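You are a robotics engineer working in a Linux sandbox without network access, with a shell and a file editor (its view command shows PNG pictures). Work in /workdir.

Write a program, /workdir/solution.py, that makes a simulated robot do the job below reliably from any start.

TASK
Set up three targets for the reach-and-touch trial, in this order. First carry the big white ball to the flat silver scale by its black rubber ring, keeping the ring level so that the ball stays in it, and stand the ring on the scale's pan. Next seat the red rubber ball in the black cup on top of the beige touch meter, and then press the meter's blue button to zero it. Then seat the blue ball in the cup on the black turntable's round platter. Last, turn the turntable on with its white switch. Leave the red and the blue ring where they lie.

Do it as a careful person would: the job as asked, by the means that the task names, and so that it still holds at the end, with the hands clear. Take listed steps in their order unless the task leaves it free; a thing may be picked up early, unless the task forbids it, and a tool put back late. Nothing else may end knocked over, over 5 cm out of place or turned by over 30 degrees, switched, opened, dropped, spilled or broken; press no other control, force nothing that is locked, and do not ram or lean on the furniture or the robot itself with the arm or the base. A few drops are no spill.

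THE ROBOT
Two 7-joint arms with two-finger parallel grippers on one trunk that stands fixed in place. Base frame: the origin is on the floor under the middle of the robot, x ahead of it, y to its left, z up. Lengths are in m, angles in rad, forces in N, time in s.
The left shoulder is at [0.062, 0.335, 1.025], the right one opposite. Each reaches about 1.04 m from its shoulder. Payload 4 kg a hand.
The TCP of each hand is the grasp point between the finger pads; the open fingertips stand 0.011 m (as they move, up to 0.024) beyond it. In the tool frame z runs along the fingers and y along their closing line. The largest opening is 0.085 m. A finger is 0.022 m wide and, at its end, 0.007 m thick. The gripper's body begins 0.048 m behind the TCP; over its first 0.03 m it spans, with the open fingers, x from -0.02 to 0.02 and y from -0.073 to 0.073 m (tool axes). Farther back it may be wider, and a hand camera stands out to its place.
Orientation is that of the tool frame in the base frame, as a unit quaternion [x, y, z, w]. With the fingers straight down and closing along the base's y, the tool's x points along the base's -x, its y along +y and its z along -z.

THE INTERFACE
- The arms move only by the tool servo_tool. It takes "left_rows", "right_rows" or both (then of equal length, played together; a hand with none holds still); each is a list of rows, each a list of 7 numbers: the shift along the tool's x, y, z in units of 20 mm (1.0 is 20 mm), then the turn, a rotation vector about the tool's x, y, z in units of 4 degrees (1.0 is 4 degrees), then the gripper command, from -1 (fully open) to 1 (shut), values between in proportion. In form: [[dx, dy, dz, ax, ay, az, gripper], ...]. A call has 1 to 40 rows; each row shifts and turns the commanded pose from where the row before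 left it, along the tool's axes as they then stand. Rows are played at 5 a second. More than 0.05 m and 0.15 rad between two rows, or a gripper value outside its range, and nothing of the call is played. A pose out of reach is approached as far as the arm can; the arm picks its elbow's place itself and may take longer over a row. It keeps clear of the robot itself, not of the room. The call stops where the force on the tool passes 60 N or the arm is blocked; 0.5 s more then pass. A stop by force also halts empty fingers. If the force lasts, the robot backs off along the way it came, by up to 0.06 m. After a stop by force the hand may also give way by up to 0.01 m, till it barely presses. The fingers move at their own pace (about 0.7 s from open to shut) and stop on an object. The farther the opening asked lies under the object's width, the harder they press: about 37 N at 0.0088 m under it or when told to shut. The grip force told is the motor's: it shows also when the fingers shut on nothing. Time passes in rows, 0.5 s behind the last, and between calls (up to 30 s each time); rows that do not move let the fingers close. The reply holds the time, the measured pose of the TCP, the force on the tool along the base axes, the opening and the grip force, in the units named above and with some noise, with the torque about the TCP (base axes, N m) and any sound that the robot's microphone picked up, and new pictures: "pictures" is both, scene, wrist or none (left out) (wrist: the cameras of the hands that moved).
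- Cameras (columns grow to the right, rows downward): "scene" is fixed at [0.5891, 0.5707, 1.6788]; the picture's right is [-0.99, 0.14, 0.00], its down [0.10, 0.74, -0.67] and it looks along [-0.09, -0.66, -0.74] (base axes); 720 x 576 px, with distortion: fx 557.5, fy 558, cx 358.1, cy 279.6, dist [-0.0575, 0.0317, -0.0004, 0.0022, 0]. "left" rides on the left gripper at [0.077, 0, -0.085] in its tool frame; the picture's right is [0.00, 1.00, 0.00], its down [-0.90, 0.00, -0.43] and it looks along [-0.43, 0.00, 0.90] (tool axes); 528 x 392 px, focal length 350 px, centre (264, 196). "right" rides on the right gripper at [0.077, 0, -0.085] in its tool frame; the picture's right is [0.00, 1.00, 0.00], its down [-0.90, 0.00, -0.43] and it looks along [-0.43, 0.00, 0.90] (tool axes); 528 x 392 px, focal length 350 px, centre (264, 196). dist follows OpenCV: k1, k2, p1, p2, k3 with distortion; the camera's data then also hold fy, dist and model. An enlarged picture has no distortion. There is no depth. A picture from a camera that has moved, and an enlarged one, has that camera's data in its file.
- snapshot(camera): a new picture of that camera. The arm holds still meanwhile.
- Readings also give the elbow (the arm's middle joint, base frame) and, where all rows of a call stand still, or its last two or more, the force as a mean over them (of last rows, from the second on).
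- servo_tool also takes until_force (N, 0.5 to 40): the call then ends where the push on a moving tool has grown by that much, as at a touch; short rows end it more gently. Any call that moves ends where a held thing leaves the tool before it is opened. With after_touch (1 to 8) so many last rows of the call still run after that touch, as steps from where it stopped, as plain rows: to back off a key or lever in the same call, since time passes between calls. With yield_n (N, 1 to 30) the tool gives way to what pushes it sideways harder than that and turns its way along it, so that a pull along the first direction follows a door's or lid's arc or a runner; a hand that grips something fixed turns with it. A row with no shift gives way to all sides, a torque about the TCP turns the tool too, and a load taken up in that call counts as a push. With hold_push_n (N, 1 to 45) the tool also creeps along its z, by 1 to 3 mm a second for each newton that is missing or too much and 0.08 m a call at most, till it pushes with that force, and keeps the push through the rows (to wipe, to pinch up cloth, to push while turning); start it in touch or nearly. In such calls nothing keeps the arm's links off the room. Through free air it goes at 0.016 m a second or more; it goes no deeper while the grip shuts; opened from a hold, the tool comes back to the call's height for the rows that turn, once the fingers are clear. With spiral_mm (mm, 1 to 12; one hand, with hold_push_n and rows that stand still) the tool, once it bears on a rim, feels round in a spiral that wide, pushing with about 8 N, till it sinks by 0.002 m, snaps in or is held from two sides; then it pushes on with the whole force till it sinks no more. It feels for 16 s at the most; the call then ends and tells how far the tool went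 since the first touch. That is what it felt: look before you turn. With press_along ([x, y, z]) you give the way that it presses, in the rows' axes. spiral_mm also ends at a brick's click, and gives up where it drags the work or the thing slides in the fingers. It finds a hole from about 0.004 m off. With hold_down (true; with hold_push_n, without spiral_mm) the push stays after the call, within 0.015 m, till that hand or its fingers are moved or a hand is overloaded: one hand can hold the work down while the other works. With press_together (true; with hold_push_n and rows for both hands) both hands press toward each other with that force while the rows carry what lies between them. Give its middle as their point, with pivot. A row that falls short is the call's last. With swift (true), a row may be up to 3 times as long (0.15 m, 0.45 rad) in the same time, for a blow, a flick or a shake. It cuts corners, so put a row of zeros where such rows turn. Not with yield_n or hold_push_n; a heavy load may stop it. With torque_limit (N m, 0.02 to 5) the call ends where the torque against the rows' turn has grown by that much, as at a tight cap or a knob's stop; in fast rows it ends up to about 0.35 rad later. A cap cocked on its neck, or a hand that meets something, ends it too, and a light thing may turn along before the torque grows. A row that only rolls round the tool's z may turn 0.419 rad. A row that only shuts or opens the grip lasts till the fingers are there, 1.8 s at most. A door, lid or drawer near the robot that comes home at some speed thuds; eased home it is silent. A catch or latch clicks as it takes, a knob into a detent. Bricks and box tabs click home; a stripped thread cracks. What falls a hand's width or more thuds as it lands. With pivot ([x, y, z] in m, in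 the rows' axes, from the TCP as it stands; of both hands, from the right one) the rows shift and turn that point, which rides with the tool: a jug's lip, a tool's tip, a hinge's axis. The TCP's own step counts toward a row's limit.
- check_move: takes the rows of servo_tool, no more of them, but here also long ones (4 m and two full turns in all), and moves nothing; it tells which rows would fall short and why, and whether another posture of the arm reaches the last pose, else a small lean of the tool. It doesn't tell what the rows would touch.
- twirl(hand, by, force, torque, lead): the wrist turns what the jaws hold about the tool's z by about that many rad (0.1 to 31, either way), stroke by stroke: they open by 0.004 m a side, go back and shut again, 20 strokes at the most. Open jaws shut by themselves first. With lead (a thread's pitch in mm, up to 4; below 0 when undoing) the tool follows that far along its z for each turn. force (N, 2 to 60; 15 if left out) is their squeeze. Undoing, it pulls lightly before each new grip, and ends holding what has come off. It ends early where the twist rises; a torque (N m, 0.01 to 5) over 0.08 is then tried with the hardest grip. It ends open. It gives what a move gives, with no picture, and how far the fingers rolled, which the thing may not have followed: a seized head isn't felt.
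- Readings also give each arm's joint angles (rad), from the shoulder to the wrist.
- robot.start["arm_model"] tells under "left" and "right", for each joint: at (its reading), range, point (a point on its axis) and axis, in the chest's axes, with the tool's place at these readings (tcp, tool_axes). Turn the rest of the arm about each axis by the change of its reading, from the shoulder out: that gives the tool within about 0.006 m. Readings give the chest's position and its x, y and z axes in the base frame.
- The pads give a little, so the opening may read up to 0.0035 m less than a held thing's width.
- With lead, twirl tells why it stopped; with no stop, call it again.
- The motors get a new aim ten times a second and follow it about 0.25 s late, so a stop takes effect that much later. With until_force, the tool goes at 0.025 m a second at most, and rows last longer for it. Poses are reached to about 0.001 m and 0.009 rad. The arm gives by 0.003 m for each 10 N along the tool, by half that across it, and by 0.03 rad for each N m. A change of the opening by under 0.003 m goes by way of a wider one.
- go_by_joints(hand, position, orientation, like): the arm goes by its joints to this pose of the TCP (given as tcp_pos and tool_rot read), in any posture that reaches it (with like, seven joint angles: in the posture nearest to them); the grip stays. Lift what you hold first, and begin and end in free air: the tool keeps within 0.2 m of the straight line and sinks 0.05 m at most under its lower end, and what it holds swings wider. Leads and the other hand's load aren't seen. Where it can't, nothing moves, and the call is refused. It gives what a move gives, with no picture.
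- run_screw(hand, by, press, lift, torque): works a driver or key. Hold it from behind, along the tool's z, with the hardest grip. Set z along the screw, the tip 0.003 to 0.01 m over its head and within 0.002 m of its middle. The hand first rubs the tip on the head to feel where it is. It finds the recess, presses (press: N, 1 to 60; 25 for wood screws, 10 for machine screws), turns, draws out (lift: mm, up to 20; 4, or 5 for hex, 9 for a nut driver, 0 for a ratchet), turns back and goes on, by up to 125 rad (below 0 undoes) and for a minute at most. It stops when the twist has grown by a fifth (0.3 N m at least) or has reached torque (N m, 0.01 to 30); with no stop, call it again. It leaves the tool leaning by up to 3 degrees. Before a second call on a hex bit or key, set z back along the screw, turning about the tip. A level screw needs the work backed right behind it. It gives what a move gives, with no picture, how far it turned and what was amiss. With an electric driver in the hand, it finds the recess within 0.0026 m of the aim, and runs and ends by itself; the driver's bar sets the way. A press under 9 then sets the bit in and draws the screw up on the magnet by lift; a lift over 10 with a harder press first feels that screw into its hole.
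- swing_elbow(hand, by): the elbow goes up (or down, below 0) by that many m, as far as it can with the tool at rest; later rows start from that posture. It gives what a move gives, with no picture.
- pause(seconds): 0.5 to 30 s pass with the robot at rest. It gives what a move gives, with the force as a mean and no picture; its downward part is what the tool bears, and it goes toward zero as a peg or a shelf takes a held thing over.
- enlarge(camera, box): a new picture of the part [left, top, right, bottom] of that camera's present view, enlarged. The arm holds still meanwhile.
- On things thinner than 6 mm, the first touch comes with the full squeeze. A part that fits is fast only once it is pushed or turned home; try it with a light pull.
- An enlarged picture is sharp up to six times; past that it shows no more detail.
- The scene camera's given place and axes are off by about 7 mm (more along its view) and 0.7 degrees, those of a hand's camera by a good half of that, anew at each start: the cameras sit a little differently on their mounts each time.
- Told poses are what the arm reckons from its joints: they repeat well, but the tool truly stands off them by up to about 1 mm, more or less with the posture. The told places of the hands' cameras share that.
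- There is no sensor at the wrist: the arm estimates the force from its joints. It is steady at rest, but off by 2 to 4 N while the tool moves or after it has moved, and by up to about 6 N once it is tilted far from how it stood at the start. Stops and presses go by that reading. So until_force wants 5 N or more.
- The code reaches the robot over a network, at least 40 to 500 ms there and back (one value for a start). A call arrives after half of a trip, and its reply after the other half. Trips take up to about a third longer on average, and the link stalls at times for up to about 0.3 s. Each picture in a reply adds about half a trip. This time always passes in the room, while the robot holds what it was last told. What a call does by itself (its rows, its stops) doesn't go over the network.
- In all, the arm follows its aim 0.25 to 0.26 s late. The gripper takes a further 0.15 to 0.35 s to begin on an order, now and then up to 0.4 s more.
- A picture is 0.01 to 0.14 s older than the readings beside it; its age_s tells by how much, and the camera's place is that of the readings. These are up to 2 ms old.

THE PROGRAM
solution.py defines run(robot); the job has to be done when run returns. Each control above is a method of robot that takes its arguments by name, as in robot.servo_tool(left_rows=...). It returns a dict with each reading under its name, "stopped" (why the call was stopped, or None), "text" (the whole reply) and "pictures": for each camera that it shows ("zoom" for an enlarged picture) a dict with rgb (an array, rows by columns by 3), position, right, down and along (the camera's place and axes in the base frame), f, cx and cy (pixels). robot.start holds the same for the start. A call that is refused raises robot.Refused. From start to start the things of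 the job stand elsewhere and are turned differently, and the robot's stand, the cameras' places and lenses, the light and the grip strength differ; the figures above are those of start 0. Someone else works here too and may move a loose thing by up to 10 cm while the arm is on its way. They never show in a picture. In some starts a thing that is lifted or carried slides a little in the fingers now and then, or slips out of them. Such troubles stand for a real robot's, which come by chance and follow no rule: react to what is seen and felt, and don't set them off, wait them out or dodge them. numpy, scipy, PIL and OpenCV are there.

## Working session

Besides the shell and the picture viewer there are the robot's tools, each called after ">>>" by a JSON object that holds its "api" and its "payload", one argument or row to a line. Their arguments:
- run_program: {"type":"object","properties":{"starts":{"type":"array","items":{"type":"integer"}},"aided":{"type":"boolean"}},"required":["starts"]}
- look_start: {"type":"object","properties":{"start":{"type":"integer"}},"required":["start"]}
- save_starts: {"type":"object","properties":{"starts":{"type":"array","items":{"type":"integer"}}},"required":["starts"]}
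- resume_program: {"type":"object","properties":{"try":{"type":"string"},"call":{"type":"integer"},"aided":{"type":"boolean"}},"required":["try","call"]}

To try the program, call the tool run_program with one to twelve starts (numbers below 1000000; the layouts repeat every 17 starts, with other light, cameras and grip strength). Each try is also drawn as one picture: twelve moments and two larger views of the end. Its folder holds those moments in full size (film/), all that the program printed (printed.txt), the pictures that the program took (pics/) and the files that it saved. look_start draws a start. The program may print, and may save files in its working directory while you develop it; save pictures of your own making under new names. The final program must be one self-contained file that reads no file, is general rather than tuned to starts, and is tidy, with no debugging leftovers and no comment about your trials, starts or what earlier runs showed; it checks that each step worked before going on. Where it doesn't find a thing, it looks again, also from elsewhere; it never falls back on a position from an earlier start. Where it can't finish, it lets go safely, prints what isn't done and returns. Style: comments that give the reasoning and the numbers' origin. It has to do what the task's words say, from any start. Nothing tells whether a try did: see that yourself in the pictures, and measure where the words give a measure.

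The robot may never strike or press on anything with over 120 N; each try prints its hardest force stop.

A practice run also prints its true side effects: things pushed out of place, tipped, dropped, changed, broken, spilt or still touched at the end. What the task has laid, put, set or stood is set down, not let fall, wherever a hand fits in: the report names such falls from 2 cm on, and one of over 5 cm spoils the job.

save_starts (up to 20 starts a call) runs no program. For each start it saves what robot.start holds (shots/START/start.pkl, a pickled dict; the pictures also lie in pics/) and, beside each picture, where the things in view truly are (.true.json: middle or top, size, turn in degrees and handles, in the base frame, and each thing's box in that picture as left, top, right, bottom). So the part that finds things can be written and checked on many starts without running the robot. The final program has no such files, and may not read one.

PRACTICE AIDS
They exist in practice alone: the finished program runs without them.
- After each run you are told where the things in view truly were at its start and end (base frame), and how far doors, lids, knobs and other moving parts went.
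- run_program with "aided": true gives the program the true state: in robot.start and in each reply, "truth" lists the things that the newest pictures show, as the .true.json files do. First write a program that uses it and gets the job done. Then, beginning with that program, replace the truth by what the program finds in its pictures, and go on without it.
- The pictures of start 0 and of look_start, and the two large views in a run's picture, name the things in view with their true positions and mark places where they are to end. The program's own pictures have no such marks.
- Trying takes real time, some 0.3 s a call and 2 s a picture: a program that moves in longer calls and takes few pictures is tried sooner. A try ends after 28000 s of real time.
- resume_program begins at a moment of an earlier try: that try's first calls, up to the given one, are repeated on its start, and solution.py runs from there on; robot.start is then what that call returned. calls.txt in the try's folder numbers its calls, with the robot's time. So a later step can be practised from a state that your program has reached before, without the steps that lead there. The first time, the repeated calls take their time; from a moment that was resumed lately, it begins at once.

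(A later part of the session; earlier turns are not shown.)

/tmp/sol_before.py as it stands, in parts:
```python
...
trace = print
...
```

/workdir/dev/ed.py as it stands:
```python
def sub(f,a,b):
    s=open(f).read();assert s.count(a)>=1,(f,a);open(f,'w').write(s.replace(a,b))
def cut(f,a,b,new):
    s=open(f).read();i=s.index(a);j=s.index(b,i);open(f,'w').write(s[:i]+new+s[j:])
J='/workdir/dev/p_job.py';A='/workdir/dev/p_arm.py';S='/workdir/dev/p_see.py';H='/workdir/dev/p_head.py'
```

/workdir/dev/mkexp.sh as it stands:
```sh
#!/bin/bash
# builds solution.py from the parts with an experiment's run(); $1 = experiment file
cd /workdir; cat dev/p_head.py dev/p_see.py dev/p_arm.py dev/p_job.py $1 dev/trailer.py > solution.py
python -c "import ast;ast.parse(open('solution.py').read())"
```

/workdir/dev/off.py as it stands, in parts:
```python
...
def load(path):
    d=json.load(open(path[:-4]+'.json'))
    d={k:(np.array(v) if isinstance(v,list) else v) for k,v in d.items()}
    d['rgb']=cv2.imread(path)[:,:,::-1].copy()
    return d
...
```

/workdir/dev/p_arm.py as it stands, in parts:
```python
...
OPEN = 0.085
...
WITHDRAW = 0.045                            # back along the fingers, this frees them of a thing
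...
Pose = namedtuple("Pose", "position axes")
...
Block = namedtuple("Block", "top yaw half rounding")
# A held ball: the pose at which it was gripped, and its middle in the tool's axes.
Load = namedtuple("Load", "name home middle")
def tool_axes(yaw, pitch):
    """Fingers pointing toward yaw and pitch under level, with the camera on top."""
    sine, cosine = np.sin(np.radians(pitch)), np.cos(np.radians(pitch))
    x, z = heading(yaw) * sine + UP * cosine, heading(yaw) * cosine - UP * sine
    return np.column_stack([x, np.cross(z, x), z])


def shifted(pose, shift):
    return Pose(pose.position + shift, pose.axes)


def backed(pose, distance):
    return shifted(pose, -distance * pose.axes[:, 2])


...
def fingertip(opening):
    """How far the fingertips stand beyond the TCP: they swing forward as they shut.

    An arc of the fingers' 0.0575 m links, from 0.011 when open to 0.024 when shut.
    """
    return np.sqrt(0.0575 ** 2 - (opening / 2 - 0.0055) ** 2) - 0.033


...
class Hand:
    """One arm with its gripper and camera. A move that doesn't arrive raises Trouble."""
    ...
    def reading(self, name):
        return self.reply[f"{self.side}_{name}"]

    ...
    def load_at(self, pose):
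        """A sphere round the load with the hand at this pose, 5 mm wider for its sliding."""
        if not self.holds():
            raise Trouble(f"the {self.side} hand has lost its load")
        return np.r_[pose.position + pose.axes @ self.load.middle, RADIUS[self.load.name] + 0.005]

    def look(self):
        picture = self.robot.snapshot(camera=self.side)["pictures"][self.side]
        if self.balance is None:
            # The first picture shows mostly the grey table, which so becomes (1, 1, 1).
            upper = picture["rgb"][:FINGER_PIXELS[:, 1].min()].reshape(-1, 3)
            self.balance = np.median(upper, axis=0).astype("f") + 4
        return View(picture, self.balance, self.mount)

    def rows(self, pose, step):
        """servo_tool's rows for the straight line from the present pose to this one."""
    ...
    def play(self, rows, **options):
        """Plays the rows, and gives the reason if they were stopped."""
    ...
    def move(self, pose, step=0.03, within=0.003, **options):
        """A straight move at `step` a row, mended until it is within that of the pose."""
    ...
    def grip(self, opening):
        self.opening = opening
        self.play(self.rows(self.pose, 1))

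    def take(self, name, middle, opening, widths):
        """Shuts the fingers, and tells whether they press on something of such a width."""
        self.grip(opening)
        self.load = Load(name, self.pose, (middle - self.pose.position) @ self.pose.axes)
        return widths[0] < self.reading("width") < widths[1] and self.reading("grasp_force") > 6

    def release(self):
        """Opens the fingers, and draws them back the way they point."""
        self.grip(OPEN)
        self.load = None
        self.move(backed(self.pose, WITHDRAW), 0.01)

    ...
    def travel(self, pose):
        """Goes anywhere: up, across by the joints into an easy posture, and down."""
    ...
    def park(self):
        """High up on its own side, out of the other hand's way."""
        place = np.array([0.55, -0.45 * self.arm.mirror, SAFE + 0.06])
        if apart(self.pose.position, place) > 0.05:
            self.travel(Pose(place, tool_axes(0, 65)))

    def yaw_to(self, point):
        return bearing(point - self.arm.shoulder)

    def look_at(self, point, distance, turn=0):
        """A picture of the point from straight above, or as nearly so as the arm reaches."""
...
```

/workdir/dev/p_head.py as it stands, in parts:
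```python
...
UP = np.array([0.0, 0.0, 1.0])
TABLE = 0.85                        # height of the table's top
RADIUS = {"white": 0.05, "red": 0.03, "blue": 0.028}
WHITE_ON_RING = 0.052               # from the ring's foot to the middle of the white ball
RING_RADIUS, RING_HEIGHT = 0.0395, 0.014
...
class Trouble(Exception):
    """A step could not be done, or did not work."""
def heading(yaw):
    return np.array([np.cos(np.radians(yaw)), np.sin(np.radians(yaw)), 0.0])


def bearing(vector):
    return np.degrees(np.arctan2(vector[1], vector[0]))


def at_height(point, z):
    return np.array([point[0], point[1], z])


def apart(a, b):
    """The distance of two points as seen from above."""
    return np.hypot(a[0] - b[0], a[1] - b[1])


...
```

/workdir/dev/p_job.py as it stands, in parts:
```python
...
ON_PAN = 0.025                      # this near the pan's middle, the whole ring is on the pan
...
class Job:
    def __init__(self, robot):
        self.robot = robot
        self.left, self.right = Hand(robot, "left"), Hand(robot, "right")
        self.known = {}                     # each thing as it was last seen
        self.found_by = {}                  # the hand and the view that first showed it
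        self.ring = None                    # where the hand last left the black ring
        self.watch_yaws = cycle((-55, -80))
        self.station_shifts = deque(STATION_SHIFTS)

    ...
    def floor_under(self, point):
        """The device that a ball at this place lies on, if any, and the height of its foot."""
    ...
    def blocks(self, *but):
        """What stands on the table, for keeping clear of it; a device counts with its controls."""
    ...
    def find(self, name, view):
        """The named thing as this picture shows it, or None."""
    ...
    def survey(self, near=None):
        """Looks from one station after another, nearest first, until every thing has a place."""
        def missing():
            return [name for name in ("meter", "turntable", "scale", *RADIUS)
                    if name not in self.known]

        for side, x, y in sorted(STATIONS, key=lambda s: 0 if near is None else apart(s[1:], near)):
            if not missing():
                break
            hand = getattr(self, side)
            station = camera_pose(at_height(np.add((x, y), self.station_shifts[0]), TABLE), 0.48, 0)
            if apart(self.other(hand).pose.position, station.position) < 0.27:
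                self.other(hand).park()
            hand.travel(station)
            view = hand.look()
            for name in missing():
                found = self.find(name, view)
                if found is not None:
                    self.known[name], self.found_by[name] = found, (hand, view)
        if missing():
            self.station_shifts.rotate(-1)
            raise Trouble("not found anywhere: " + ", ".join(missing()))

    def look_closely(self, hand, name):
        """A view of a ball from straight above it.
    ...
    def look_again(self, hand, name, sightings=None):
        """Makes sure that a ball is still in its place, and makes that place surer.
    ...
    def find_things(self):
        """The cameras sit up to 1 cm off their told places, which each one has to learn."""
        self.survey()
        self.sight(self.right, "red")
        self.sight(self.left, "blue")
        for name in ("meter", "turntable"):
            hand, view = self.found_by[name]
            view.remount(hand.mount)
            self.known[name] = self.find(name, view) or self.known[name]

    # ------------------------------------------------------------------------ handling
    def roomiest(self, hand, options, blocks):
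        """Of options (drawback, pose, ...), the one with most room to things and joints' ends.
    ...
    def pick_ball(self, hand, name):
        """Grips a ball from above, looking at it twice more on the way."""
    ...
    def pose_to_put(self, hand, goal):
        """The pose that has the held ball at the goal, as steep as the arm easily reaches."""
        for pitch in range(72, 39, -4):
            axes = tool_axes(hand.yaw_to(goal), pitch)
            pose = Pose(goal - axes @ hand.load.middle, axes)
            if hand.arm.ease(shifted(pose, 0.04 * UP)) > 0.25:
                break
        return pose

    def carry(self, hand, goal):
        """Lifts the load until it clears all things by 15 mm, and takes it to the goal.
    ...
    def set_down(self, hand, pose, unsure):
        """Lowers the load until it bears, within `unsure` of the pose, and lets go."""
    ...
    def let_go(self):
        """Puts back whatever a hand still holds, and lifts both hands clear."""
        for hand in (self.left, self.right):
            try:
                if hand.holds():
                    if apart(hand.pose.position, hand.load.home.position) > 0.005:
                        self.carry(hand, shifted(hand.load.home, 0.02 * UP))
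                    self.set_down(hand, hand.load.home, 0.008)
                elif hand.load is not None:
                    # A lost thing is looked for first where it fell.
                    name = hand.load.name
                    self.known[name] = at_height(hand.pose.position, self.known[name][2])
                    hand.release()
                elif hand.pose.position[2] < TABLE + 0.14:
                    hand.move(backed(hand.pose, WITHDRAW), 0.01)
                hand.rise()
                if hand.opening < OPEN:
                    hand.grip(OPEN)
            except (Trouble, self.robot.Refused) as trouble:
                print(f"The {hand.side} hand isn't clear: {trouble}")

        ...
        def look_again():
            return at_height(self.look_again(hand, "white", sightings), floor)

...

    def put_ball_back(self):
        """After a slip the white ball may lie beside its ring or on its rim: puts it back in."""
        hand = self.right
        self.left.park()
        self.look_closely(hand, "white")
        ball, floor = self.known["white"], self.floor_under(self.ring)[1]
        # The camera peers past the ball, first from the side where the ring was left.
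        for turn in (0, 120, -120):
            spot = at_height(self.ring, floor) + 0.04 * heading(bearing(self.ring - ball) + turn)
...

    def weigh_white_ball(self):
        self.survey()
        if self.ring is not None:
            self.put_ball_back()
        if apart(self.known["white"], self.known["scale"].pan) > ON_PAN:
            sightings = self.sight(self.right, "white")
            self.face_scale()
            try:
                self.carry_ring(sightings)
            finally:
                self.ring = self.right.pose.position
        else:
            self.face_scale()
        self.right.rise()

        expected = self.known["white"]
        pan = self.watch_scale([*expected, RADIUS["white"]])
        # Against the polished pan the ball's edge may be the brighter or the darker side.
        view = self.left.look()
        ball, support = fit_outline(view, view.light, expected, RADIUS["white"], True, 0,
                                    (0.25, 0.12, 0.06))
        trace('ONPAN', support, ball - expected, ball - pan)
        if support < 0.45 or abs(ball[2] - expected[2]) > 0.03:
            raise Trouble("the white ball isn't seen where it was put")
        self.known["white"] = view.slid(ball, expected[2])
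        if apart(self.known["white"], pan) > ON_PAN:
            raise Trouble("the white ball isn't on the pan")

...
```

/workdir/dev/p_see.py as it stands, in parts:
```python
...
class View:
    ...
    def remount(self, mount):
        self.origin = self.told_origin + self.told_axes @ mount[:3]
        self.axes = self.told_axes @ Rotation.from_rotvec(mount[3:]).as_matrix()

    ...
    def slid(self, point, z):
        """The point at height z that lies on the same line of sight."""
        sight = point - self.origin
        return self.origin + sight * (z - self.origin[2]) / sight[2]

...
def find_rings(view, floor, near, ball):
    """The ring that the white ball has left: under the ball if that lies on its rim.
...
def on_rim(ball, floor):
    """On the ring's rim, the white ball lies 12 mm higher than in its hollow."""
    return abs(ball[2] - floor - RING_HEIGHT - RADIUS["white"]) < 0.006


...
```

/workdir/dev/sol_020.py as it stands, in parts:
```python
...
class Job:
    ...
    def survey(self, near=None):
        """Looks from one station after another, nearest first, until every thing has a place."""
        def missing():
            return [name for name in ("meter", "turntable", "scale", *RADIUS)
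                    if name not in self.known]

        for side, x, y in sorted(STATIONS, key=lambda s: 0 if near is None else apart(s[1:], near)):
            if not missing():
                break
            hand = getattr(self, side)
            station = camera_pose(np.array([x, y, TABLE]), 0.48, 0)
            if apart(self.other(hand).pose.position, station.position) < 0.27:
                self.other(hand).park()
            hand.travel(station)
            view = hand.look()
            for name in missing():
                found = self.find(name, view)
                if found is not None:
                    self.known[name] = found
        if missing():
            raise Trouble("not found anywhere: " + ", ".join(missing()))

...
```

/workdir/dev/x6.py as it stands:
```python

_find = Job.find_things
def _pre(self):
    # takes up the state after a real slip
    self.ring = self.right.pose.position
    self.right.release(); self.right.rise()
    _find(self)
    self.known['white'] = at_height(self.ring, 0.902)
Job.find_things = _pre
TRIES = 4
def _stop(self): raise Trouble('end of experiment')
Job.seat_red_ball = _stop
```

```bash
cd /workdir; cat > /tmp/e.py <<'E'
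exec(open('dev/ed.py').read())
sub(J,'''        self.found_by = {}                  # the hand and the view that first showed it
        self.ring = None                    # where the hand last left the black ring
''','''        self.views = []                     # from the stations, each with its hand
        self.ring_home = None               # the black ring's foot where it first stood
        self.ring = None                    # where the hand last left that ring
''')
sub(J,'''                    self.known[name], self.found_by[name] = found, (hand, view)
''','''                    self.known[name] = found
''')
sub(J,'''            view = hand.look()
            for name in missing():
''','''            view = hand.look()
            self.views.append((view, hand))
            for name in missing():
''')
sub(J,'''        for name in ("meter", "turntable"):
            hand, view = self.found_by[name]
            view.remount(hand.mount)
            self.known[name] = self.find(name, view) or self.known[name]
''','''        self.ring_home = at_height(self.known["white"], TABLE)
        # A slanting view shows a cup's side wall too, so the steepest one places it best.
        for name in ("meter", "turntable"):
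            rough = self.known[name]
            view, hand = min(self.views, key=lambda seen: apart(seen[0].origin, rough.cup))
            view.remount(hand.mount)
            self.known[name] = self.find(name, view) or rough
''')
cut(J,'    def put_ball_back(self):','    def weigh_white_ball(self):','''    def find_ring(self):
        """Places the ring that the white ball has left; False if the ball hides it wholly."""
        hand, ball, floor = self.right, self.known["white"], self.floor_under(self.ring)[1]
        # The camera peers past the ball, first from the side where the ring was left.
        for turn in (0, 120, -120):
            spot = at_height(self.ring, floor) + 0.04 * heading(bearing(self.ring - ball) + turn)
            view = hand.look_at(spot, 0.32)
            rings = [ring for ring in find_rings(view, floor, self.ring, ball)
                     if all(apart(ring, self.known[name]) > 0.04 for name in ("red", "blue"))]
            trace('RINGS', ball, rings)
            if rings:
                floor = self.floor_under(rings[0])[1]
                self.ring = at_height(view.slid(rings[0], floor + RING_HEIGHT / 2), floor)
                return True
        if on_rim(ball, floor):
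            raise Trouble("the ring under the white ball can't be made out")
        return False

    def take_ring_home(self):
        """Grips the empty ring's wall from above, with one finger in its hollow."""
        hand, foot = self.right, self.ring
        # The wall is 14 mm thick. The slanting fingertips' corners stay 2 mm over its foot.
        tips = [Pose(foot + side * (RING_RADIUS - 0.007) * heading(yaw + 90) + 0.0055 * UP,
                     tool_axes(yaw, 72))
                for yaw in hand.yaw_to(foot) + np.array([0, -30, 30, -60, 60]) for side in (-1, 1)]
        pose = self.roomiest(hand, [(0, backed(tip, fingertip(0.014))) for tip in tips],
                             self.blocks(self.floor_under(foot)[0]))[1]
        hand.travel(backed(pose, WITHDRAW))
        hand.grip(0.05)
        hand.move(pose, until_force=15)
        held = hand.take("ring", foot, 0.004, (0.007, 0.022))
        trace('WALL', hand.reading("width"), hand.reading("grasp_force"))
        if not held:
            raise Trouble("the fingers get no hold on the empty ring")
        put = self.pose_to_put(hand, self.ring_home)
        try:
            self.carry(hand, shifted(put, 0.02 * UP))
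            self.set_down(hand, put, 0.005)
        finally:
            self.ring = hand.pose.position
        if not self.find_ring():
            raise Trouble("the empty ring isn't seen where it was put")

    def put_ball_back(self):
        """After a slip the white ball may lie beside its ring or on its rim: puts it back in."""
        hand = self.right
        self.left.park()
        self.look_closely(hand, "white")
        if not self.find_ring():
            return
        # Where the ring has fallen, the fingers may get no room beside it for the next grip.
        ball, places = self.known["white"], (self.ring_home, self.known["scale"].pan)
        if (min(apart(self.ring, place) for place in places) > ON_PAN
                and apart(ball, self.ring) > 0.06 and apart(ball, self.ring_home) > 0.1):
            self.take_ring_home()
        self.pick_ball(hand, "white")
        # Feeling for the seat would wedge the ball, so the hand stops 4 mm over it.
        seat = self.ring + WHITE_ON_RING * UP
        put = self.pose_to_put(hand, seat + 0.004 * UP)
        self.carry(hand, shifted(put, 0.025 * UP))
        hand.move(put, until_force=10)
        hand.release()
        self.known["white"] = seat
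        self.look_again(hand, "white")

''')
sub(A,'''        return np.r_[pose.position + pose.axes @ self.load.middle, RADIUS[self.load.name] + 0.005]
''','''        radius = RADIUS.get(self.load.name, RING_RADIUS)
        return np.r_[pose.position + pose.axes @ self.load.middle, radius + 0.005]
''')
sub(A,"# A held ball: the pose","# A held thing: the pose")
sub(J,'''                    # A lost thing is looked for first where it fell.
                    name = hand.load.name
                    self.known[name] = at_height(hand.pose.position, self.known[name][2])
                    hand.release()
''','''                    # A lost ball is looked for first where it fell.
                    name = hand.load.name
                    if name in self.known:
                        self.known[name] = at_height(hand.pose.position, self.known[name][2])
                    hand.release()
''')
sub(J,'"""The pose that has the held ball at the goal, as steep','"""The pose that has the load at the goal, as steep')
sub('dev/x6.py',"    self.known['white'] = at_height(self.ring, 0.902)","    self.known['white'] = at_height(self.ring, 0.902); self.ring_home = np.array([0.66, -0.32, TABLE])")
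E
python /tmp/e.py; dev/mkexp.sh dev/x6.py
```

```text
(no output)
```

>>> {"api": "resume_program", "payload": {
  "try": "027_start134",
  "call": 43,
  "aided": true
}}

```text
start 134: the program ran to its end; ended at 358 s after 139 calls; force stops 0; side effects: none; picture: runs/030_start134/film.png
truly, at the start (base frame, m): rubber ball ring middle [0.66, -0.32, 0.857], turned -90.0 degrees; bench scale pan top [0.438, -0.116, 0.868], turned -90.0 degrees; red ball middle [0.47, -0.28, 0.88], turned -90.0 degrees; touch meter seat top [0.71, -0.07, 0.917], turned -90.0 degrees; zero button middle [0.579, -0.115, 0.909], slid to -0.0 (shut 0.0, open 0.004); blue ball middle [0.43, 0.18, 0.878], turned -90.0 degrees; turntable cup top [0.725, 0.145, 0.914], turned -90.0 degrees; turntable switch middle [0.572, 0.27, 0.905], turned to -25.0 degrees (shut -25.0, open 25.0); bench scale middle [0.42, -0.116, 0.859], turned -90.0 degrees; rubber ball ring middle [0.43, 0.18, 0.857], turned -90.0 degrees; bench scale tare button middle [0.334, -0.171, 0.869], slid to -0.0 (shut 0.0, open 0.002); speed dial middle [0.578, 0.12, 0.91], turned to -50.0 degrees (shut -50.0, open 50.0); rubber ball ring middle [0.47, -0.28, 0.857], turned -90.0 degrees; touch meter switch middle [0.583, -0.022, 0.91], turned to 25.0 degrees (shut -25.0, open 25.0); white ball middle [0.66, -0.32, 0.902], turned -90.0 degrees; touch probe middle [0.41, 0.393, 0.86], turned -90.0 degrees
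truly, at the end (base frame, m): rubber ball ring middle [0.438, -0.114, 0.875], turned -50.0 degrees; red ball middle [0.462, -0.286, 0.88], turned -90.0 degrees; touch meter seat top [0.71, -0.07, 0.917], turned -90.0 degrees; zero button middle [0.579, -0.115, 0.909], slid to -0.0 (shut 0.0, open 0.004); blue ball middle [0.43, 0.18, 0.878], turned -90.0 degrees; turntable cup top [0.725, 0.145, 0.914], turned -90.0 degrees; turntable switch middle [0.572, 0.27, 0.905], turned to -25.0 degrees (shut -25.0, open 25.0); white ball middle [0.438, -0.114, 0.92], turned -134.0 degrees; bench scale middle [0.42, -0.116, 0.859], turned -90.0 degrees; bench scale tare button middle [0.334, -0.171, 0.869], slid to -0.0 (shut 0.0, open 0.002); rubber ball ring middle [0.462, -0.285, 0.857], turned -94.0 degrees; touch meter switch middle [0.583, -0.022, 0.91], turned to 25.0 degrees (shut -25.0, open 25.0); rubber ball ring middle [0.43, 0.18, 0.857], turned -90.0 degrees; touch meter cup middle [0.71, -0.07, 0.92], slid to 0.0 (shut -0.001, open 0.006); speed dial middle [0.578, 0.12, 0.91], turned to -50.0 degrees (shut -50.0, open 50.0)
truly, parts that move: zero button slides from 0 (shut) to 4 (open) mm: -0 at the start, -0 to -0 on the way, -0 at the end; turntable switch turns from -25 (shut) to 25 (open) degrees: -25 at the start, -25 to -25 on the way, -25 at the end; bench scale tare button slides from 0 (shut) to 2 (open) mm: -0 at the start, -0 to -0 on the way, -0 at the end; speed dial turns from -50 (shut) to 50 (open) degrees: -50 at the start, -50 to -50 on the way, -50 at the end; touch meter switch turns from -25 (shut) to 25 (open) degrees: 25 at the start, 25 to 25 on the way, 25 at the end; touch meter cup slides from -1 (shut) to 6 (open) mm: 0 at the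 start, 0 to 0 on the way, 0 at the end; turntable platter turns from 0 (shut) to 360 (open) degrees: 0 at the start, 0 to 0 on the way, 0 at the end; reset button slides from 0 (shut) to 4 (open) mm: -0 at the start, -0 to -0 on the way, -0 at the end
Trying to stand the white ball's ring on the scale: the right hand was stopped: stopped in row 2 (right hand): the held thing left the tool; the commanded pose is now the measured one
Trying to stand the white ball's ring on the scale: the right hand was stopped: stopped in row 1 (right hand): the held thing left the tool; the commanded pose is now the measured one
Trying to seat the red ball on the meter: end of experiment
Trying to seat the red ball on the meter: end of experiment
Trying to seat the red ball on the meter: end of experiment
Trying to seat the red ball on the meter: end of experiment
Not done: seat the red ball on the meter; zero the meter; seat the blue ball on the turntable; switch the turntable on
```

```bash
cd /workdir; sed 's/ q\[.*//' runs/030_start134/log.txt | sed -n '/^Done: find/,/^Done: stand/p' | grep -v snapshot | cut -c1-150 | head -95
```

```text
Done: find the things
  20 servo l t141.0 p[0.4002, 0.1612, 1.0902] w0.0851 g0.1 F[-2.0, 0.2, -0.1]
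  21 go_by l t146.6 p[0.5501, 0.4496, 1.1502] w0.0851 g0.0 F[-2.7, 0.3, 0.4]
  22 servo r t148.2 p[0.4456, -0.2532, 1.0898] w0.0848 g0.0 F[-2.7, 0.6, -1.1]
  23 go_by r t153.1 p[0.5081, -0.2414, 1.0898] w0.0848 g0.1 F[-2.4, 0.3, -0.3]
  24 servo r t153.9 p[0.5087, -0.2409, 1.0723] w0.0848 g0.0 F[-2.2, 0.1, 0.3]
  26 servo r t155.4 p[0.5077, -0.2408, 1.0906] w0.0848 g0.0 F[-1.5, 1.1, -2.2]
  27 go_by r t158.2 p[0.5143, -0.2542, 1.0903] w0.0848 g0.1 F[-1.0, 0.0, -0.6]
  28 servo r t159.1 p[0.5137, -0.2547, 1.0723] w0.0848 g0.0 F[-0.4, 0.9, 0.9]
  30 servo r t160.4 p[0.5134, -0.2551, 1.0897] w0.0848 g0.0 F[-2.8, -0.7, -0.5]
  31 go_by r t164.6 p[0.6168, -0.16, 1.2197] w0.0848 g0.0 F[-2.1, 0.1, -1.3]
  33 go_by r t167.1 p[0.7605, -0.2074, 1.0901] w0.0848 g0.0 F[-1.2, 0.1, -0.9]
  34 servo r t168.1 p[0.7613, -0.2077, 1.0703] w0.0848 g0.0 F[-1.5, 1.1, -0.2]
  36 servo r t169.6 p[0.7608, -0.2073, 1.0891] w0.0848 g0.0 F[-1.2, 0.5, -1.8]
  37 go_by r t173.0 p[0.4681, -0.2464, 1.0899] w0.0848 g0.0 F[-1.4, 0.2, -0.6]
  38 servo r t173.9 p[0.4692, -0.2466, 1.0604] w0.0848 g0.1 F[-2.4, -0.8, 0.3]
RINGS [ 0.7937 -0.2022  0.8984] [array([ 0.541 , -0.2482,  0.857 ])]
ROOM 0 [ 0.5393 -0.2815  0.8788] 10.260801835350396 0.9999070105283886
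  40 servo r t175.7 p[0.4683, -0.2469, 1.0903] w0.0848 g0.0 F[-0.5, 1.0, -1.7]
  41 go_by r t177.2 p[0.526, -0.2847, 1.0901] w0.0848 g0.0 F[-2.7, 1.0, -0.7]
  42 servo r t179.2 p[0.5247, -0.2836, 0.9212] w0.0848 g0.1 F[-3.2, 1.2, 0.1]
  43 servo r t180.7 p[0.5246, -0.2837, 0.9213] w0.0499 g0.1 F[-3.2, -0.2, -1.0]
  44 servo r t183.2 p[0.5395, -0.2807, 0.8788] w0.0499 g0.1 F[-2.2, -0.4, 0.1]
  45 servo r t184.7 p[0.5397, -0.2807, 0.8797] w0.0168 g44.5 F[0.8, 1.0, 1.9]
      truth red ball [ 0.47 -0.28  0.88] -> [ 0.462 -0.286  0.88 ]
WALL 0.0168 44.5
CARRY z 0.9549608965044941
  46 servo r t187.0 p[0.5384, -0.2807, 0.9543] w0.0168 g44.7 F[-1.4, 0.1, -1.1]
  47 servo r t193.1 p[0.6545, -0.3511, 0.9545] w0.0163 g44.1 F[-2.4, 0.1, -1.7]
  48 servo r t195.2 p[0.6543, -0.352, 0.8936] w0.0163 g45.4 F[-1.7, 0.4, 0.2]
  49 servo r t199.3 p[0.6543, -0.3521, 0.881] w0.0163 g44.9 F[-0.7, -0.3, -0.2]
     > stopped in row 17 (right hand): the force on the tool changed by as much as was asked; the commanded pose now lies on the row's line, as far al
DOWN True [ 0.0005 -0.0004  0.001 ]
  50 servo r t201.4 p[0.6539, -0.3524, 0.8814] w0.0851 g0.1 F[-1.5, 0.1, -1.1]
  51 servo r t203.3 p[0.6402, -0.3533, 0.9236] w0.0851 g0.1 F[-2.3, -0.5, -1.6]
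  52 servo r t205.4 p[0.6396, -0.3526, 1.0902] w0.0851 g0.1 F[-3.2, 1.9, -2.4]
  53 go_by r t207.2 p[0.5787, -0.3789, 1.0903] w0.0851 g0.0 F[-1.0, -0.3, -0.9]
  54 servo r t208.3 p[0.5787, -0.3784, 1.06] w0.0851 g0.0 F[-1.9, -0.6, 0.1]
RINGS [ 0.7937 -0.2022  0.8984] [array([ 0.6537, -0.3205,  0.857 ])]
ROOM 0.004166666666666667 [ 0.7829 -0.2013  0.9317] -4.720213369621558 1
  56 servo r t212.0 p[0.5787, -0.3788, 1.0896] w0.0851 g0.0 F[-2.8, -0.1, 0.3]
  57 go_by r t215.8 p[0.7614, -0.1994, 1.0903] w0.0851 g0.0 F[-1.1, -0.7, -0.7]
  59 servo r t217.8 p[0.7611, -0.1996, 0.9975] w0.0851 g0.1 F[-1.8, -0.2, -0.5]
  61 servo r t221.7 p[0.7838, -0.2013, 0.9347] w0.0851 g0.3 F[-2.1, -0.7, 0.6]
  62 servo r t222.6 p[0.7835, -0.2012, 0.9332] w0.0856 g0.2 F[-2.1, -0.1, 1.4]
  63 servo r t224.1 p[0.7832, -0.2013, 0.9332] w0.0856 g38.9 F[-2.4, 1.5, 2.8]
PICK white [ 0.7942 -0.2024  0.9   ] [0.0002 0.0003 0.035 ] 0.0856 38.9
CARRY z 0.9642127214114674
  64 servo r t225.6 p[0.7834, -0.2015, 0.963] w0.0856 g39.3 F[-2.7, 1.1, -0.1]
      truth white ball [ 0.794 -0.202  0.9  ] -> [ 0.794 -0.202  0.93 ]
  65 servo r t227.5 p[0.7662, -0.2152, 0.9634] w0.0776 g0.1 F[-1.3, -0.8, 0.2]
     > stopped in row 2 (right hand): the held thing left the tool; the commanded pose is now the measured one
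      truth white ball [ 0.794 -0.202  0.93 ] -> [ 0.805 -0.221  0.9  ]
Trying to stand the white ball's ring on the scale: the right hand was stopped: stopped in row 2 (right hand): the held thing left the tool; the comma
  66 servo r t228.8 p[0.7662, -0.2151, 0.9635] w0.0851 g0.1 F[-1.0, 0.0, -0.5]
  67 servo r t230.4 p[0.7524, -0.2138, 1.0068] w0.0851 g0.1 F[-0.6, -0.3, -1.3]
  68 servo r t231.8 p[0.7523, -0.2145, 1.0896] w0.0851 g0.1 F[-1.8, -0.3, 0.8]
  69 go_by r t233.8 p[0.7333, -0.2209, 1.0903] w0.0851 g0.0 F[-1.2, -0.9, -1.2]
  70 servo r t234.7 p[0.7339, -0.221, 1.0702] w0.0851 g0.0 F[-0.9, 0.3, -0.3]
  72 servo r t236.4 p[0.7334, -0.2209, 1.0897] w0.0851 g0.0 F[-1.0, 1.3, -0.9]
  73 go_by r t237.8 p[0.7723, -0.2245, 1.0897] w0.0851 g0.0 F[-2.3, -1.6, 0.5]
  74 servo r t238.8 p[0.7715, -0.2248, 1.0691] w0.0851 g0.1 F[0.0, 0.0, 0.1]
  76 servo r t240.5 p[0.7716, -0.2245, 1.0895] w0.0851 g0.0 F[-0.4, -0.8, -0.2]
  77 go_by r t243.3 p[0.5872, -0.3419, 1.0904] w0.0851 g0.1 F[-2.0, 0.0, -1.8]
  78 servo r t244.4 p[0.5877, -0.3423, 1.0595] w0.0851 g0.1 F[-3.0, 0.0, -0.5]
RINGS [ 0.8051 -0.2196  0.8983] [array([ 0.6538, -0.3202,  0.857 ])]
ROOM 0.0 [ 0.7944 -0.2212  0.9316] 8.825468726600462 1
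  80 servo r t248.0 p[0.5869, -0.3426, 1.0904] w0.0851 g0.0 F[-1.1, -0.4, -0.3]
  81 go_by r t251.4 p[0.7531, -0.2278, 1.0896] w0.0851 g0.1 F[-1.8, -1.8, 0.0]
  83 servo r t253.5 p[0.7731, -0.2247, 0.9984] w0.0851 g0.1 F[-0.7, 1.3, -1.1]
  85 servo r t257.4 p[0.7937, -0.2213, 0.9341] w0.0851 g0.0 F[-2.5, -0.3, 0.6]
  86 servo r t258.9 p[0.7938, -0.2211, 0.9335] w0.0851 g40.0 F[-1.8, 2.3, -0.3]
PICK white [ 0.8049 -0.2196  0.9   ] [0.0003 0.0002 0.0353] 0.0851 40.0
CARRY z 0.9645202929198328
  87 servo r t260.4 p[0.7943, -0.2215, 0.9652] w0.0851 g40.1 F[-1.3, 0.4, -0.9]
      truth white ball [ 0.805 -0.219  0.9  ] -> [ 0.805 -0.22   0.932]
  88 servo r t268.3 p[0.6418, -0.3199, 0.9638] w0.0851 g40.0 F[-1.9, 0.5, -0.6]
      truth white ball [ 0.805 -0.22   0.932] -> [ 0.653 -0.319  0.93 ]
  89 servo r t269.9 p[0.6432, -0.3202, 0.9501] w0.0749 g0.0 F[0.4, -0.4, -0.9]
     > stopped in row 1 (right hand): the held thing left the tool; the commanded pose is now the measured one
      truth white ball [ 0.653 -0.319  0.93 ] -> [ 0.653 -0.321  0.903]
Trying to stand the white ball's ring on the scale: the right hand was stopped: stopped in row 1 (right hand): the held thing left the tool; the comma
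  90 servo r t270.8 p[0.6431, -0.3199, 0.95] w0.0848 g0.0 F[-0.8, 0.4, -0.2]
  91 servo r t272.5 p[0.6299, -0.3212, 0.9934] w0.0848 g0.0 F[-1.4, 0.3, -0.3]
  92 servo r t274.0 p[0.6286, -0.3204, 1.0895] w0.0848 g0.0 F[-0.9, 0.1, 0.6]
  93 go_by r t275.6 p[0.6103, -0.3208, 1.0899] w0.0848 g0.1 F[-0.7, -0.5, -1.1]
  94 servo r t276.7 p[0.6099, -0.3213, 1.0702] w0.0848 g0.1 F[-1.4, -0.1, 0.2]
  96 servo r t278.2 p[0.6098, -0.3213, 1.0902] w0.0848 g0.0 F[-2.6, 1.1, 0.1]
  97 go_by r t279.4 p[0.6529, -0.2973, 1.09] w0.0848 g0.0 F[-1.4, 0.0, -0.9]
  98 servo r t280.3 p[0.6521, -0.2988, 1.0602] w0.0848 g0.0 F[-1.1, 0.2, -0.3]
RINGS [ 0.6533 -0.3205  0.9007] []
  100 servo r t281.6 p[0.6517, -0.2987, 1.0905] w0.0848 g0.0 F[-1.6, 0.0, -0.4]
  101 go_by r t283.1 p[0.5835, -0.3068, 1.0901] w0.0848 g0.0 F[-0.8, 0.0, 0.5]
  102 servo r t284.0 p[0.5838, -0.3062, 1.0606] w0.0848 g0.1 F[-2.2, 0.9, -1.4]
RINGS [ 0.6533 -0.3205  0.9007] []
```

View /workdir/runs/030_start134/film.png

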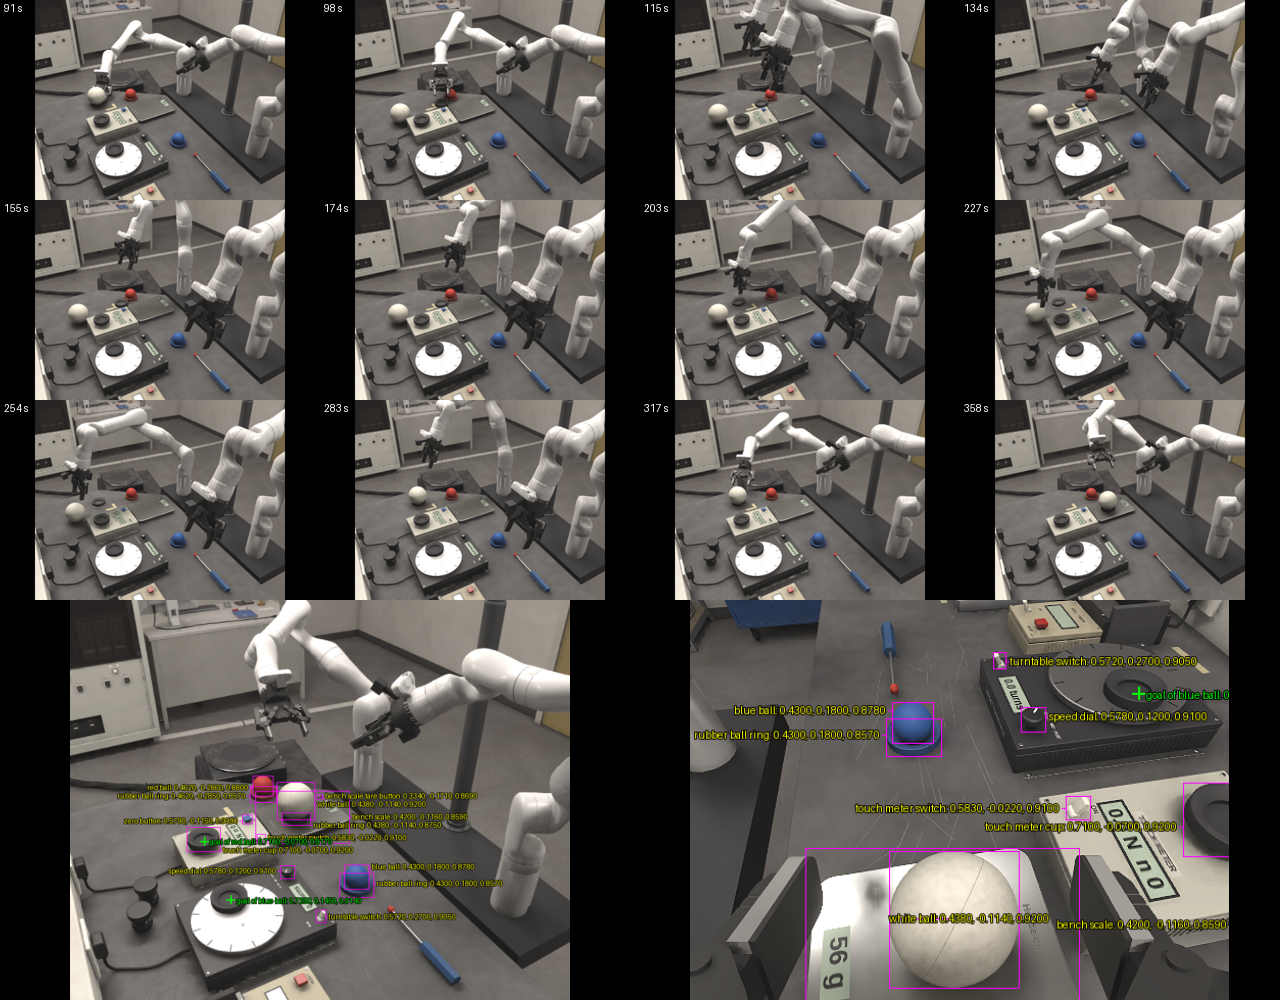

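```bash
cd /workdir; ls -lt dev/x*.py; ls runs | tr '\n' ' ' | sed 's/_start/:/g' | cut -c1-1500; for d in runs/02[1-5]_*; do echo $d; grep -E "^(PICK white|Trying|WEDGE|PINCH)" $d/log.txt | cut -c1-130 | head -8; done; cat dev/x2.py | head -50
```

```text
-rw-r--r-- 1 agent agent 399 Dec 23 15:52 dev/x6.py
-rw-r--r-- 1 agent agent 607 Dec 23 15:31 dev/x5.py
-rw-r--r-- 1 agent agent 372 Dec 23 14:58 dev/x4.py
-rw-r--r-- 1 agent agent 402 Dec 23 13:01 dev/x3.py
-rw-r--r-- 1 agent agent 284 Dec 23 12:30 dev/x2.py
-rw-r--r-- 1 agent agent 939 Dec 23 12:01 dev/x1.py
002:6 003:11 004:11 005:11 006:0 007:13 007:15 007:2 007:23 007:27 007:4 007:5 007:9 008:4 009:4 010:101 010:102 010:103 010:104 010:105 010:106 010:107 010:108 010:109 010:110 010:111 010:112 011:101 012:101 013:101 014:101 014:105 014:110 015:101 016:113 016:114 016:115 016:116 016:117 016:118 016:119 016:120 016:121 016:122 016:123 016:124 017:123 018:123 019:123 020:200 020:201 020:202 020:203 020:204 020:205 020:206 020:207 020:208 020:209 020:210 020:211 021:101 021:123 021:200 022:200 023:200 024:200 025:200 026:125 026:126 026:127 026:128 026:129 026:130 026:131 026:132 026:133 026:134 026:208 026:210 027:134 028:134 028:208 029:134 030:134 
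runs/021_start101
runs/021_start123
runs/021_start200
runs/022_start200
PICK white [ 0.7064 -0.1663  0.9   ] [-0.0022  0.0006  0.0385] 0.0827 18.3
PICK white [ 0.7064 -0.1663  0.9   ] [-0.001  -0.0002  0.0337] 0.0861 31.9
Trying to stand the white ball's ring on the scale: the right hand was stopped: stopped in row 4 (right hand): the held thing left
PICK white [ 0.7119 -0.1668  0.9   ] [-0.0011  0.0006  0.0387] 0.0823 16.8
PICK white [ 0.7119 -0.1668  0.9   ] [-0.0001  0.0001  0.0336] 0.0861 32.0
Trying to stand the white ball's ring on the scale: the right hand was stopped: stopped in row 4 (right hand): the held thing left
runs/023_start200
runs/024_start200
runs/025_start200

_find = Job.find_things
def _pre(self):
    # takes up the state after the real slip of try 010_start101
    self.ring = self.right.pose.position
    self.right.release(); self.right.rise()
    _find(self)
    self.known['white'] = at_height(self.ring, 0.902)
Job.find_things = _pre
```

```bash
cd /workdir; grep -n -B12 -m1 "^PICK white" runs/022_start200/log.txt | sed 's/ q\[.*//' | cut -c1-130; head -3 runs/022_start200/log.txt | cut -c1-100; sed -n '38,42p;75,90p' runs/022_start200/calls.txt
```

```text
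36-  31 go_by r t155.7 p[0.5314, -0.2212, 1.0901] w0.0853 g0.1 F[-0.1, 0.5, 0.7]
37-  32 servo r t156.5 p[0.532, -0.2206, 1.0604] w0.0853 g0.0 F[-0.6, 0.4, 1.0]
38-  33 snapshot right
39-RINGS [ 0.7061 -0.1664  0.9016] [array([ 0.6671, -0.2507,  0.857 ])]
40-ROOM 0.0 [ 0.6956 -0.1691  0.9349] 14.645734769645609 1
41-  34 servo r t159.1 p[0.5311, -0.2205, 1.0895] w0.0853 g0.0 F[-0.8, 0.1, -0.5]
42-  35 go_by r t161.7 p[0.6747, -0.1745, 1.0898] w0.0853 g0.1 F[-0.9, 0.3, 0.1]
43-  36 snapshot right
44-  37 servo r t163.5 p[0.6747, -0.1755, 1.0012] w0.0853 g0.2 F[-0.7, 1.2, 1.5]
45-  38 snapshot right
46-  39 servo r t167.3 p[0.6957, -0.1688, 0.9339] w0.0853 g0.0 F[-1.6, -0.2, 1.4]
47-  40 servo r t169.1 p[0.6966, -0.1682, 0.9372] w0.0827 g18.3 F[-0.9, 0.6, 4.9]
48:PICK white [ 0.7064 -0.1663  0.9   ] [-0.0022  0.0006  0.0385] 0.0827 18.3
  1 servo r t97.4 p[0.6034, -0.2023, 0.9343] w0.0853 g0.1 F[0.4, 1.6, -2.0] q[-0.97, 1.27, -1.32, 1.
  2 servo r t99.1 p[0.5883, -0.2392, 0.9538] w0.0853 g0.1 F[1.0, 2.5, -1.6] q[-1.06, 1.25, -1.36, 1.
  3 servo r t100.7 p[0.5881, -0.2399, 1.0907] w0.0853 g0.1 F[1.4, 1.8, -3.0] q[-1.1, 1.03, -1.51, 1.
38 94.0 s servo_tool
39 96.2 s servo_tool
40 97.4 s servo_tool
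41 99.1 s servo_tool
42 100.7 s servo_tool
75 161.8 s snapshot
76 163.5 s servo_tool
77 163.6 s snapshot
78 167.3 s servo_tool
79 169.1 s servo_tool
80 170.8 s servo_tool
81 171.7 s servo_tool
82 172.5 s servo_tool
83 173.3 s servo_tool
84 174.7 s servo_tool
85 176.1 s servo_tool
86 177.2 s servo_tool
87 178.8 s servo_tool
88 180.4 s servo_tool
89 182.1 s go_by_joints
90 182.9 s servo_tool
```

```bash
cd /workdir; cat > dev/x7.py <<'E'

def run(robot):
    h = Hand(robot, "right")
    def ball():
        r = robot.snapshot(camera='right')
        return next(np.array(t['centre']) for t in r['truth'] if t['name'] == 'white ball')
    axes = tool_axes(15, 72)
    for depth, opening in [(0.002, OPEN), (0.004, OPEN), (0.004, 0.082), (0.004, 0.077), (0.006, OPEN), (0.006, 0.082), (0.006, 0.077), (0.009, OPEN), (0.009, 0.077), (0.012, 0.077)]:
        b = ball()
        pose = backed(Pose(b, axes), 0.0373 - depth)
        h.move(backed(pose, depth + 0.004))
        h.play(h.rows(pose, 0.001), until_force=40)
        w0, f0 = h.reading('width'), h.reading('contact_force')[2]
        h.grip(opening)
        w1, f1, g1 = h.reading('width'), h.reading('contact_force')[2], h.reading('grasp_force')
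        d1 = (b - h.pose.position) @ axes[:, 2]
        h.play(h.rows(shifted(h.pose, 0.01 * UP), 0.005))
        out = []
        for k in range(4):
            bb = ball(); out.append(f"{(bb - h.pose.position) @ axes[:, 2]:.4f}/{h.reading('width')}")
            if bb[2] < 0.901: break
            h.reply = robot.pause(seconds=3)
        if bb[2] > 0.901: h.play(h.rows(shifted(h.pose, (0.902 - bb[2]) * UP), 0.005))
        h.grip(OPEN)
        h.move(backed(h.pose, 0.02), 0.01)
        bb = ball()
        print('EXP', depth, opening, 'press', w0, f0, 'grip', w1, f1, g1, round(d1, 4), out, 'after', bb[2])
        if bb[2] > 0.905:
            print('EXP stuck', h.reading('width'))
            h.move(shifted(h.pose, (0.903 - bb[2]) * UP), 0.005)
            for k in range(6):
                h.grip(0); h.reply = robot.pause(seconds=2)
                print('EXP   squeeze', h.reading('width'))
                if h.reading('width') < 0.083: break
            h.grip(OPEN); h.move(backed(h.pose, 0.02), 0.01)
            if ball()[2] > 0.905: print('EXP still stuck'); return
E
dev/mkexp.sh dev/x7.py
```

```text
(no output)
```

>>> {"api": "resume_program", "payload": {
  "try": "022_start200",
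  "call": 77,
  "aided": true
}}

```text
start 200: the program ran to its end; ended at 254 s after 90 calls; force stops 0; side effects: ball ring was dropped, not set down; rubber ball ring was let fall 6 cm into its place; picture: runs/031_start200/film.png
truly, at the start (base frame, m): rubber ball ring middle [0.71, -0.27, 0.857], turned -90.0 degrees; bench scale pan top [0.419, -0.02, 0.868], turned -90.0 degrees; red ball middle [0.52, -0.23, 0.88], turned -90.0 degrees; touch meter seat top [0.76, -0.02, 0.917], turned -90.0 degrees; zero button middle [0.629, -0.065, 0.909], slid to -0.0 (shut 0.0, open 0.004); blue ball middle [0.48, 0.23, 0.878], turned -90.0 degrees; turntable cup top [0.775, 0.195, 0.914], turned -90.0 degrees; turntable switch middle [0.622, 0.32, 0.905], turned to -25.0 degrees (shut -25.0, open 25.0); rubber ball ring middle [0.48, 0.23, 0.857], turned -90.0 degrees; bench scale tare button middle [0.315, -0.075, 0.869], slid to -0.0 (shut 0.0, open 0.002); rubber ball ring middle [0.52, -0.23, 0.857], turned -90.0 degrees; bench scale middle [0.401, -0.02, 0.859], turned -90.0 degrees; speed dial middle [0.628, 0.17, 0.91], turned to -50.0 degrees (shut -50.0, open 50.0); touch meter switch middle [0.633, 0.028, 0.91], turned to 25.0 degrees (shut -25.0, open 25.0); white ball middle [0.71, -0.27, 0.902], turned -90.0 degrees; touch probe middle [0.391, 0.489, 0.86], turned -90.0 degrees
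truly, at the end (base frame, m): rubber ball ring middle [0.665, -0.25, 0.857], turned -94.0 degrees; bench scale pan top [0.419, -0.02, 0.868], turned -90.0 degrees; red ball middle [0.52, -0.23, 0.88], turned -90.0 degrees; touch meter seat top [0.76, -0.02, 0.917], turned -90.0 degrees; zero button middle [0.629, -0.065, 0.909], slid to -0.0 (shut 0.0, open 0.004); blue ball middle [0.48, 0.23, 0.878], turned -90.0 degrees; turntable cup top [0.775, 0.195, 0.914], turned -90.0 degrees; turntable switch middle [0.622, 0.32, 0.905], turned to -25.0 degrees (shut -25.0, open 25.0); white ball middle [0.722, -0.16, 0.9], turned 45.0 degrees; touch meter cup middle [0.76, -0.02, 0.92], slid to 0.0 (shut -0.001, open 0.006); touch meter switch middle [0.633, 0.028, 0.91], turned to 25.0 degrees (shut -25.0, open 25.0); rubber ball ring middle [0.52, -0.23, 0.857], turned -90.0 degrees; touch meter cord middle [0.945, -0.025, 0.859]; lens cap middle [0.92, 0.055, 0.902], turned -88.0 degrees; camera lens middle [0.92, 0.055, 0.877], turned -88.0 degrees; touch probe middle [0.391, 0.489, 0.86], turned -90.0 degrees
truly, parts that move: zero button slides from 0 (shut) to 4 (open) mm: -0 at the start, -0 to -0 on the way, -0 at the end; turntable switch turns from -25 (shut) to 25 (open) degrees: -25 at the start, -25 to -25 on the way, -25 at the end; bench scale tare button slides from 0 (shut) to 2 (open) mm: -0 at the start, -0 to -0 on the way, -0 at the end; speed dial turns from -50 (shut) to 50 (open) degrees: -50 at the start, -50 to -50 on the way, -50 at the end; touch meter switch turns from -25 (shut) to 25 (open) degrees: 25 at the start, 25 to 25 on the way, 25 at the end; touch meter cup slides from -1 (shut) to 6 (open) mm: 0 at the start, 0 to 0 on the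 way, 0 at the end; turntable platter turns from 0 (shut) to 360 (open) degrees: 0 at the start, 0 to 0 on the way, 0 at the end
```

```bash
cd /workdir; grep -E "^EXP|Error|Trouble" $(ls -d runs/*_start200 | tail -1)/log.txt
```

```text
EXP 0.002 0.085 press 0.0853 0.5 grip 0.0853 0.3 0.0 0.0358 ['0.0451/0.0853'] after 0.9
EXP 0.004 0.085 press 0.0857 2.2 grip 0.0857 1.9 0.2 0.0347 ['0.0437/0.0853'] after 0.9
EXP 0.004 0.082 press 0.0857 3.7 grip 0.0857 4.1 11.6 0.0348 ['0.0400/0.0813'] after 0.9
EXP 0.004 0.077 press 0.0857 3.7 grip 0.0857 4.3 30.6 0.0347 ['0.0439/0.0777'] after 0.9
EXP 0.006 0.085 press 0.0861 3.5 grip 0.0861 3.5 1.9 0.0345 ['0.0419/0.0848'] after 0.9
EXP 0.006 0.082 press 0.0861 5.9 grip 0.0861 4.6 11.9 0.0341 ['0.0407/0.0813'] after 0.9
EXP 0.006 0.077 press 0.0861 6.2 grip 0.0861 5.3 30.3 0.0341 ['0.0430/0.0783'] after 0.9
EXP 0.009 0.085 press 0.0861 8.6 grip 0.0861 8.1 1.0 0.0336 ['0.0386/0.0853'] after 0.9
EXP 0.009 0.077 press 0.0861 8.1 grip 0.0861 9.0 31.8 0.034 ['0.0404/0.0808'] after 0.9
EXP 0.012 0.077 press 0.0863 11.3 grip 0.0863 11.7 32.5 0.0327 ['0.0362/0.0848'] after 0.9
```

```bash
cd /workdir; ls runs | tail -4; sed 's/ q\[.*//' runs/031_start200/log.txt | tail -14 | cut -c1-150; tail -5 solution.py
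```

```text
028_start208
029_start134
030_start134
031_start200
  80 servo r t242.9 p[0.7024, -0.1657, 0.9563] w0.0853 g0.0 F[0.1, 0.7, -0.4]
  81 snapshot right
EXP 0.009 0.077 press 0.0861 8.1 grip 0.0861 9.0 31.8 0.034 ['0.0404/0.0808'] after 0.9
  82 snapshot right
  83 servo r t244.2 p[0.7073, -0.1638, 0.9397] w0.0853 g0.2 F[-1.2, 0.4, 0.6]
  84 servo r t248.2 p[0.7138, -0.1621, 0.9326] w0.0863 g0.0 F[-2.6, 0.1, 11.3]
      truth white ball [ 0.719 -0.161  0.9  ] -> [ 0.723 -0.159  0.9  ]
  85 servo r t249.4 p[0.7139, -0.1623, 0.9327] w0.0863 g32.5 F[-2.6, 0.1, 11.7]
  86 servo r t250.7 p[0.7125, -0.1625, 0.9346] w0.0848 g28.1 F[-1.4, 0.2, 2.4]
  87 snapshot right
  88 servo r t252.2 p[0.7123, -0.1623, 0.9332] w0.0857 g0.7 F[-0.6, 0.8, 2.3]
  89 servo r t253.5 p[0.7062, -0.1646, 0.9526] w0.0853 g0.1 F[-0.3, 0.5, -0.2]
  90 snapshot right
EXP 0.012 0.077 press 0.0863 11.3 grip 0.0863 11.7 32.5 0.0327 ['0.0362/0.0848'] after 0.9
                note(r); return r
            return call
    try: _run(Spy())
    except Exception: traceback.print_exc(file=out); traceback.print_exc(file=log)
    sys.stdout = out
```

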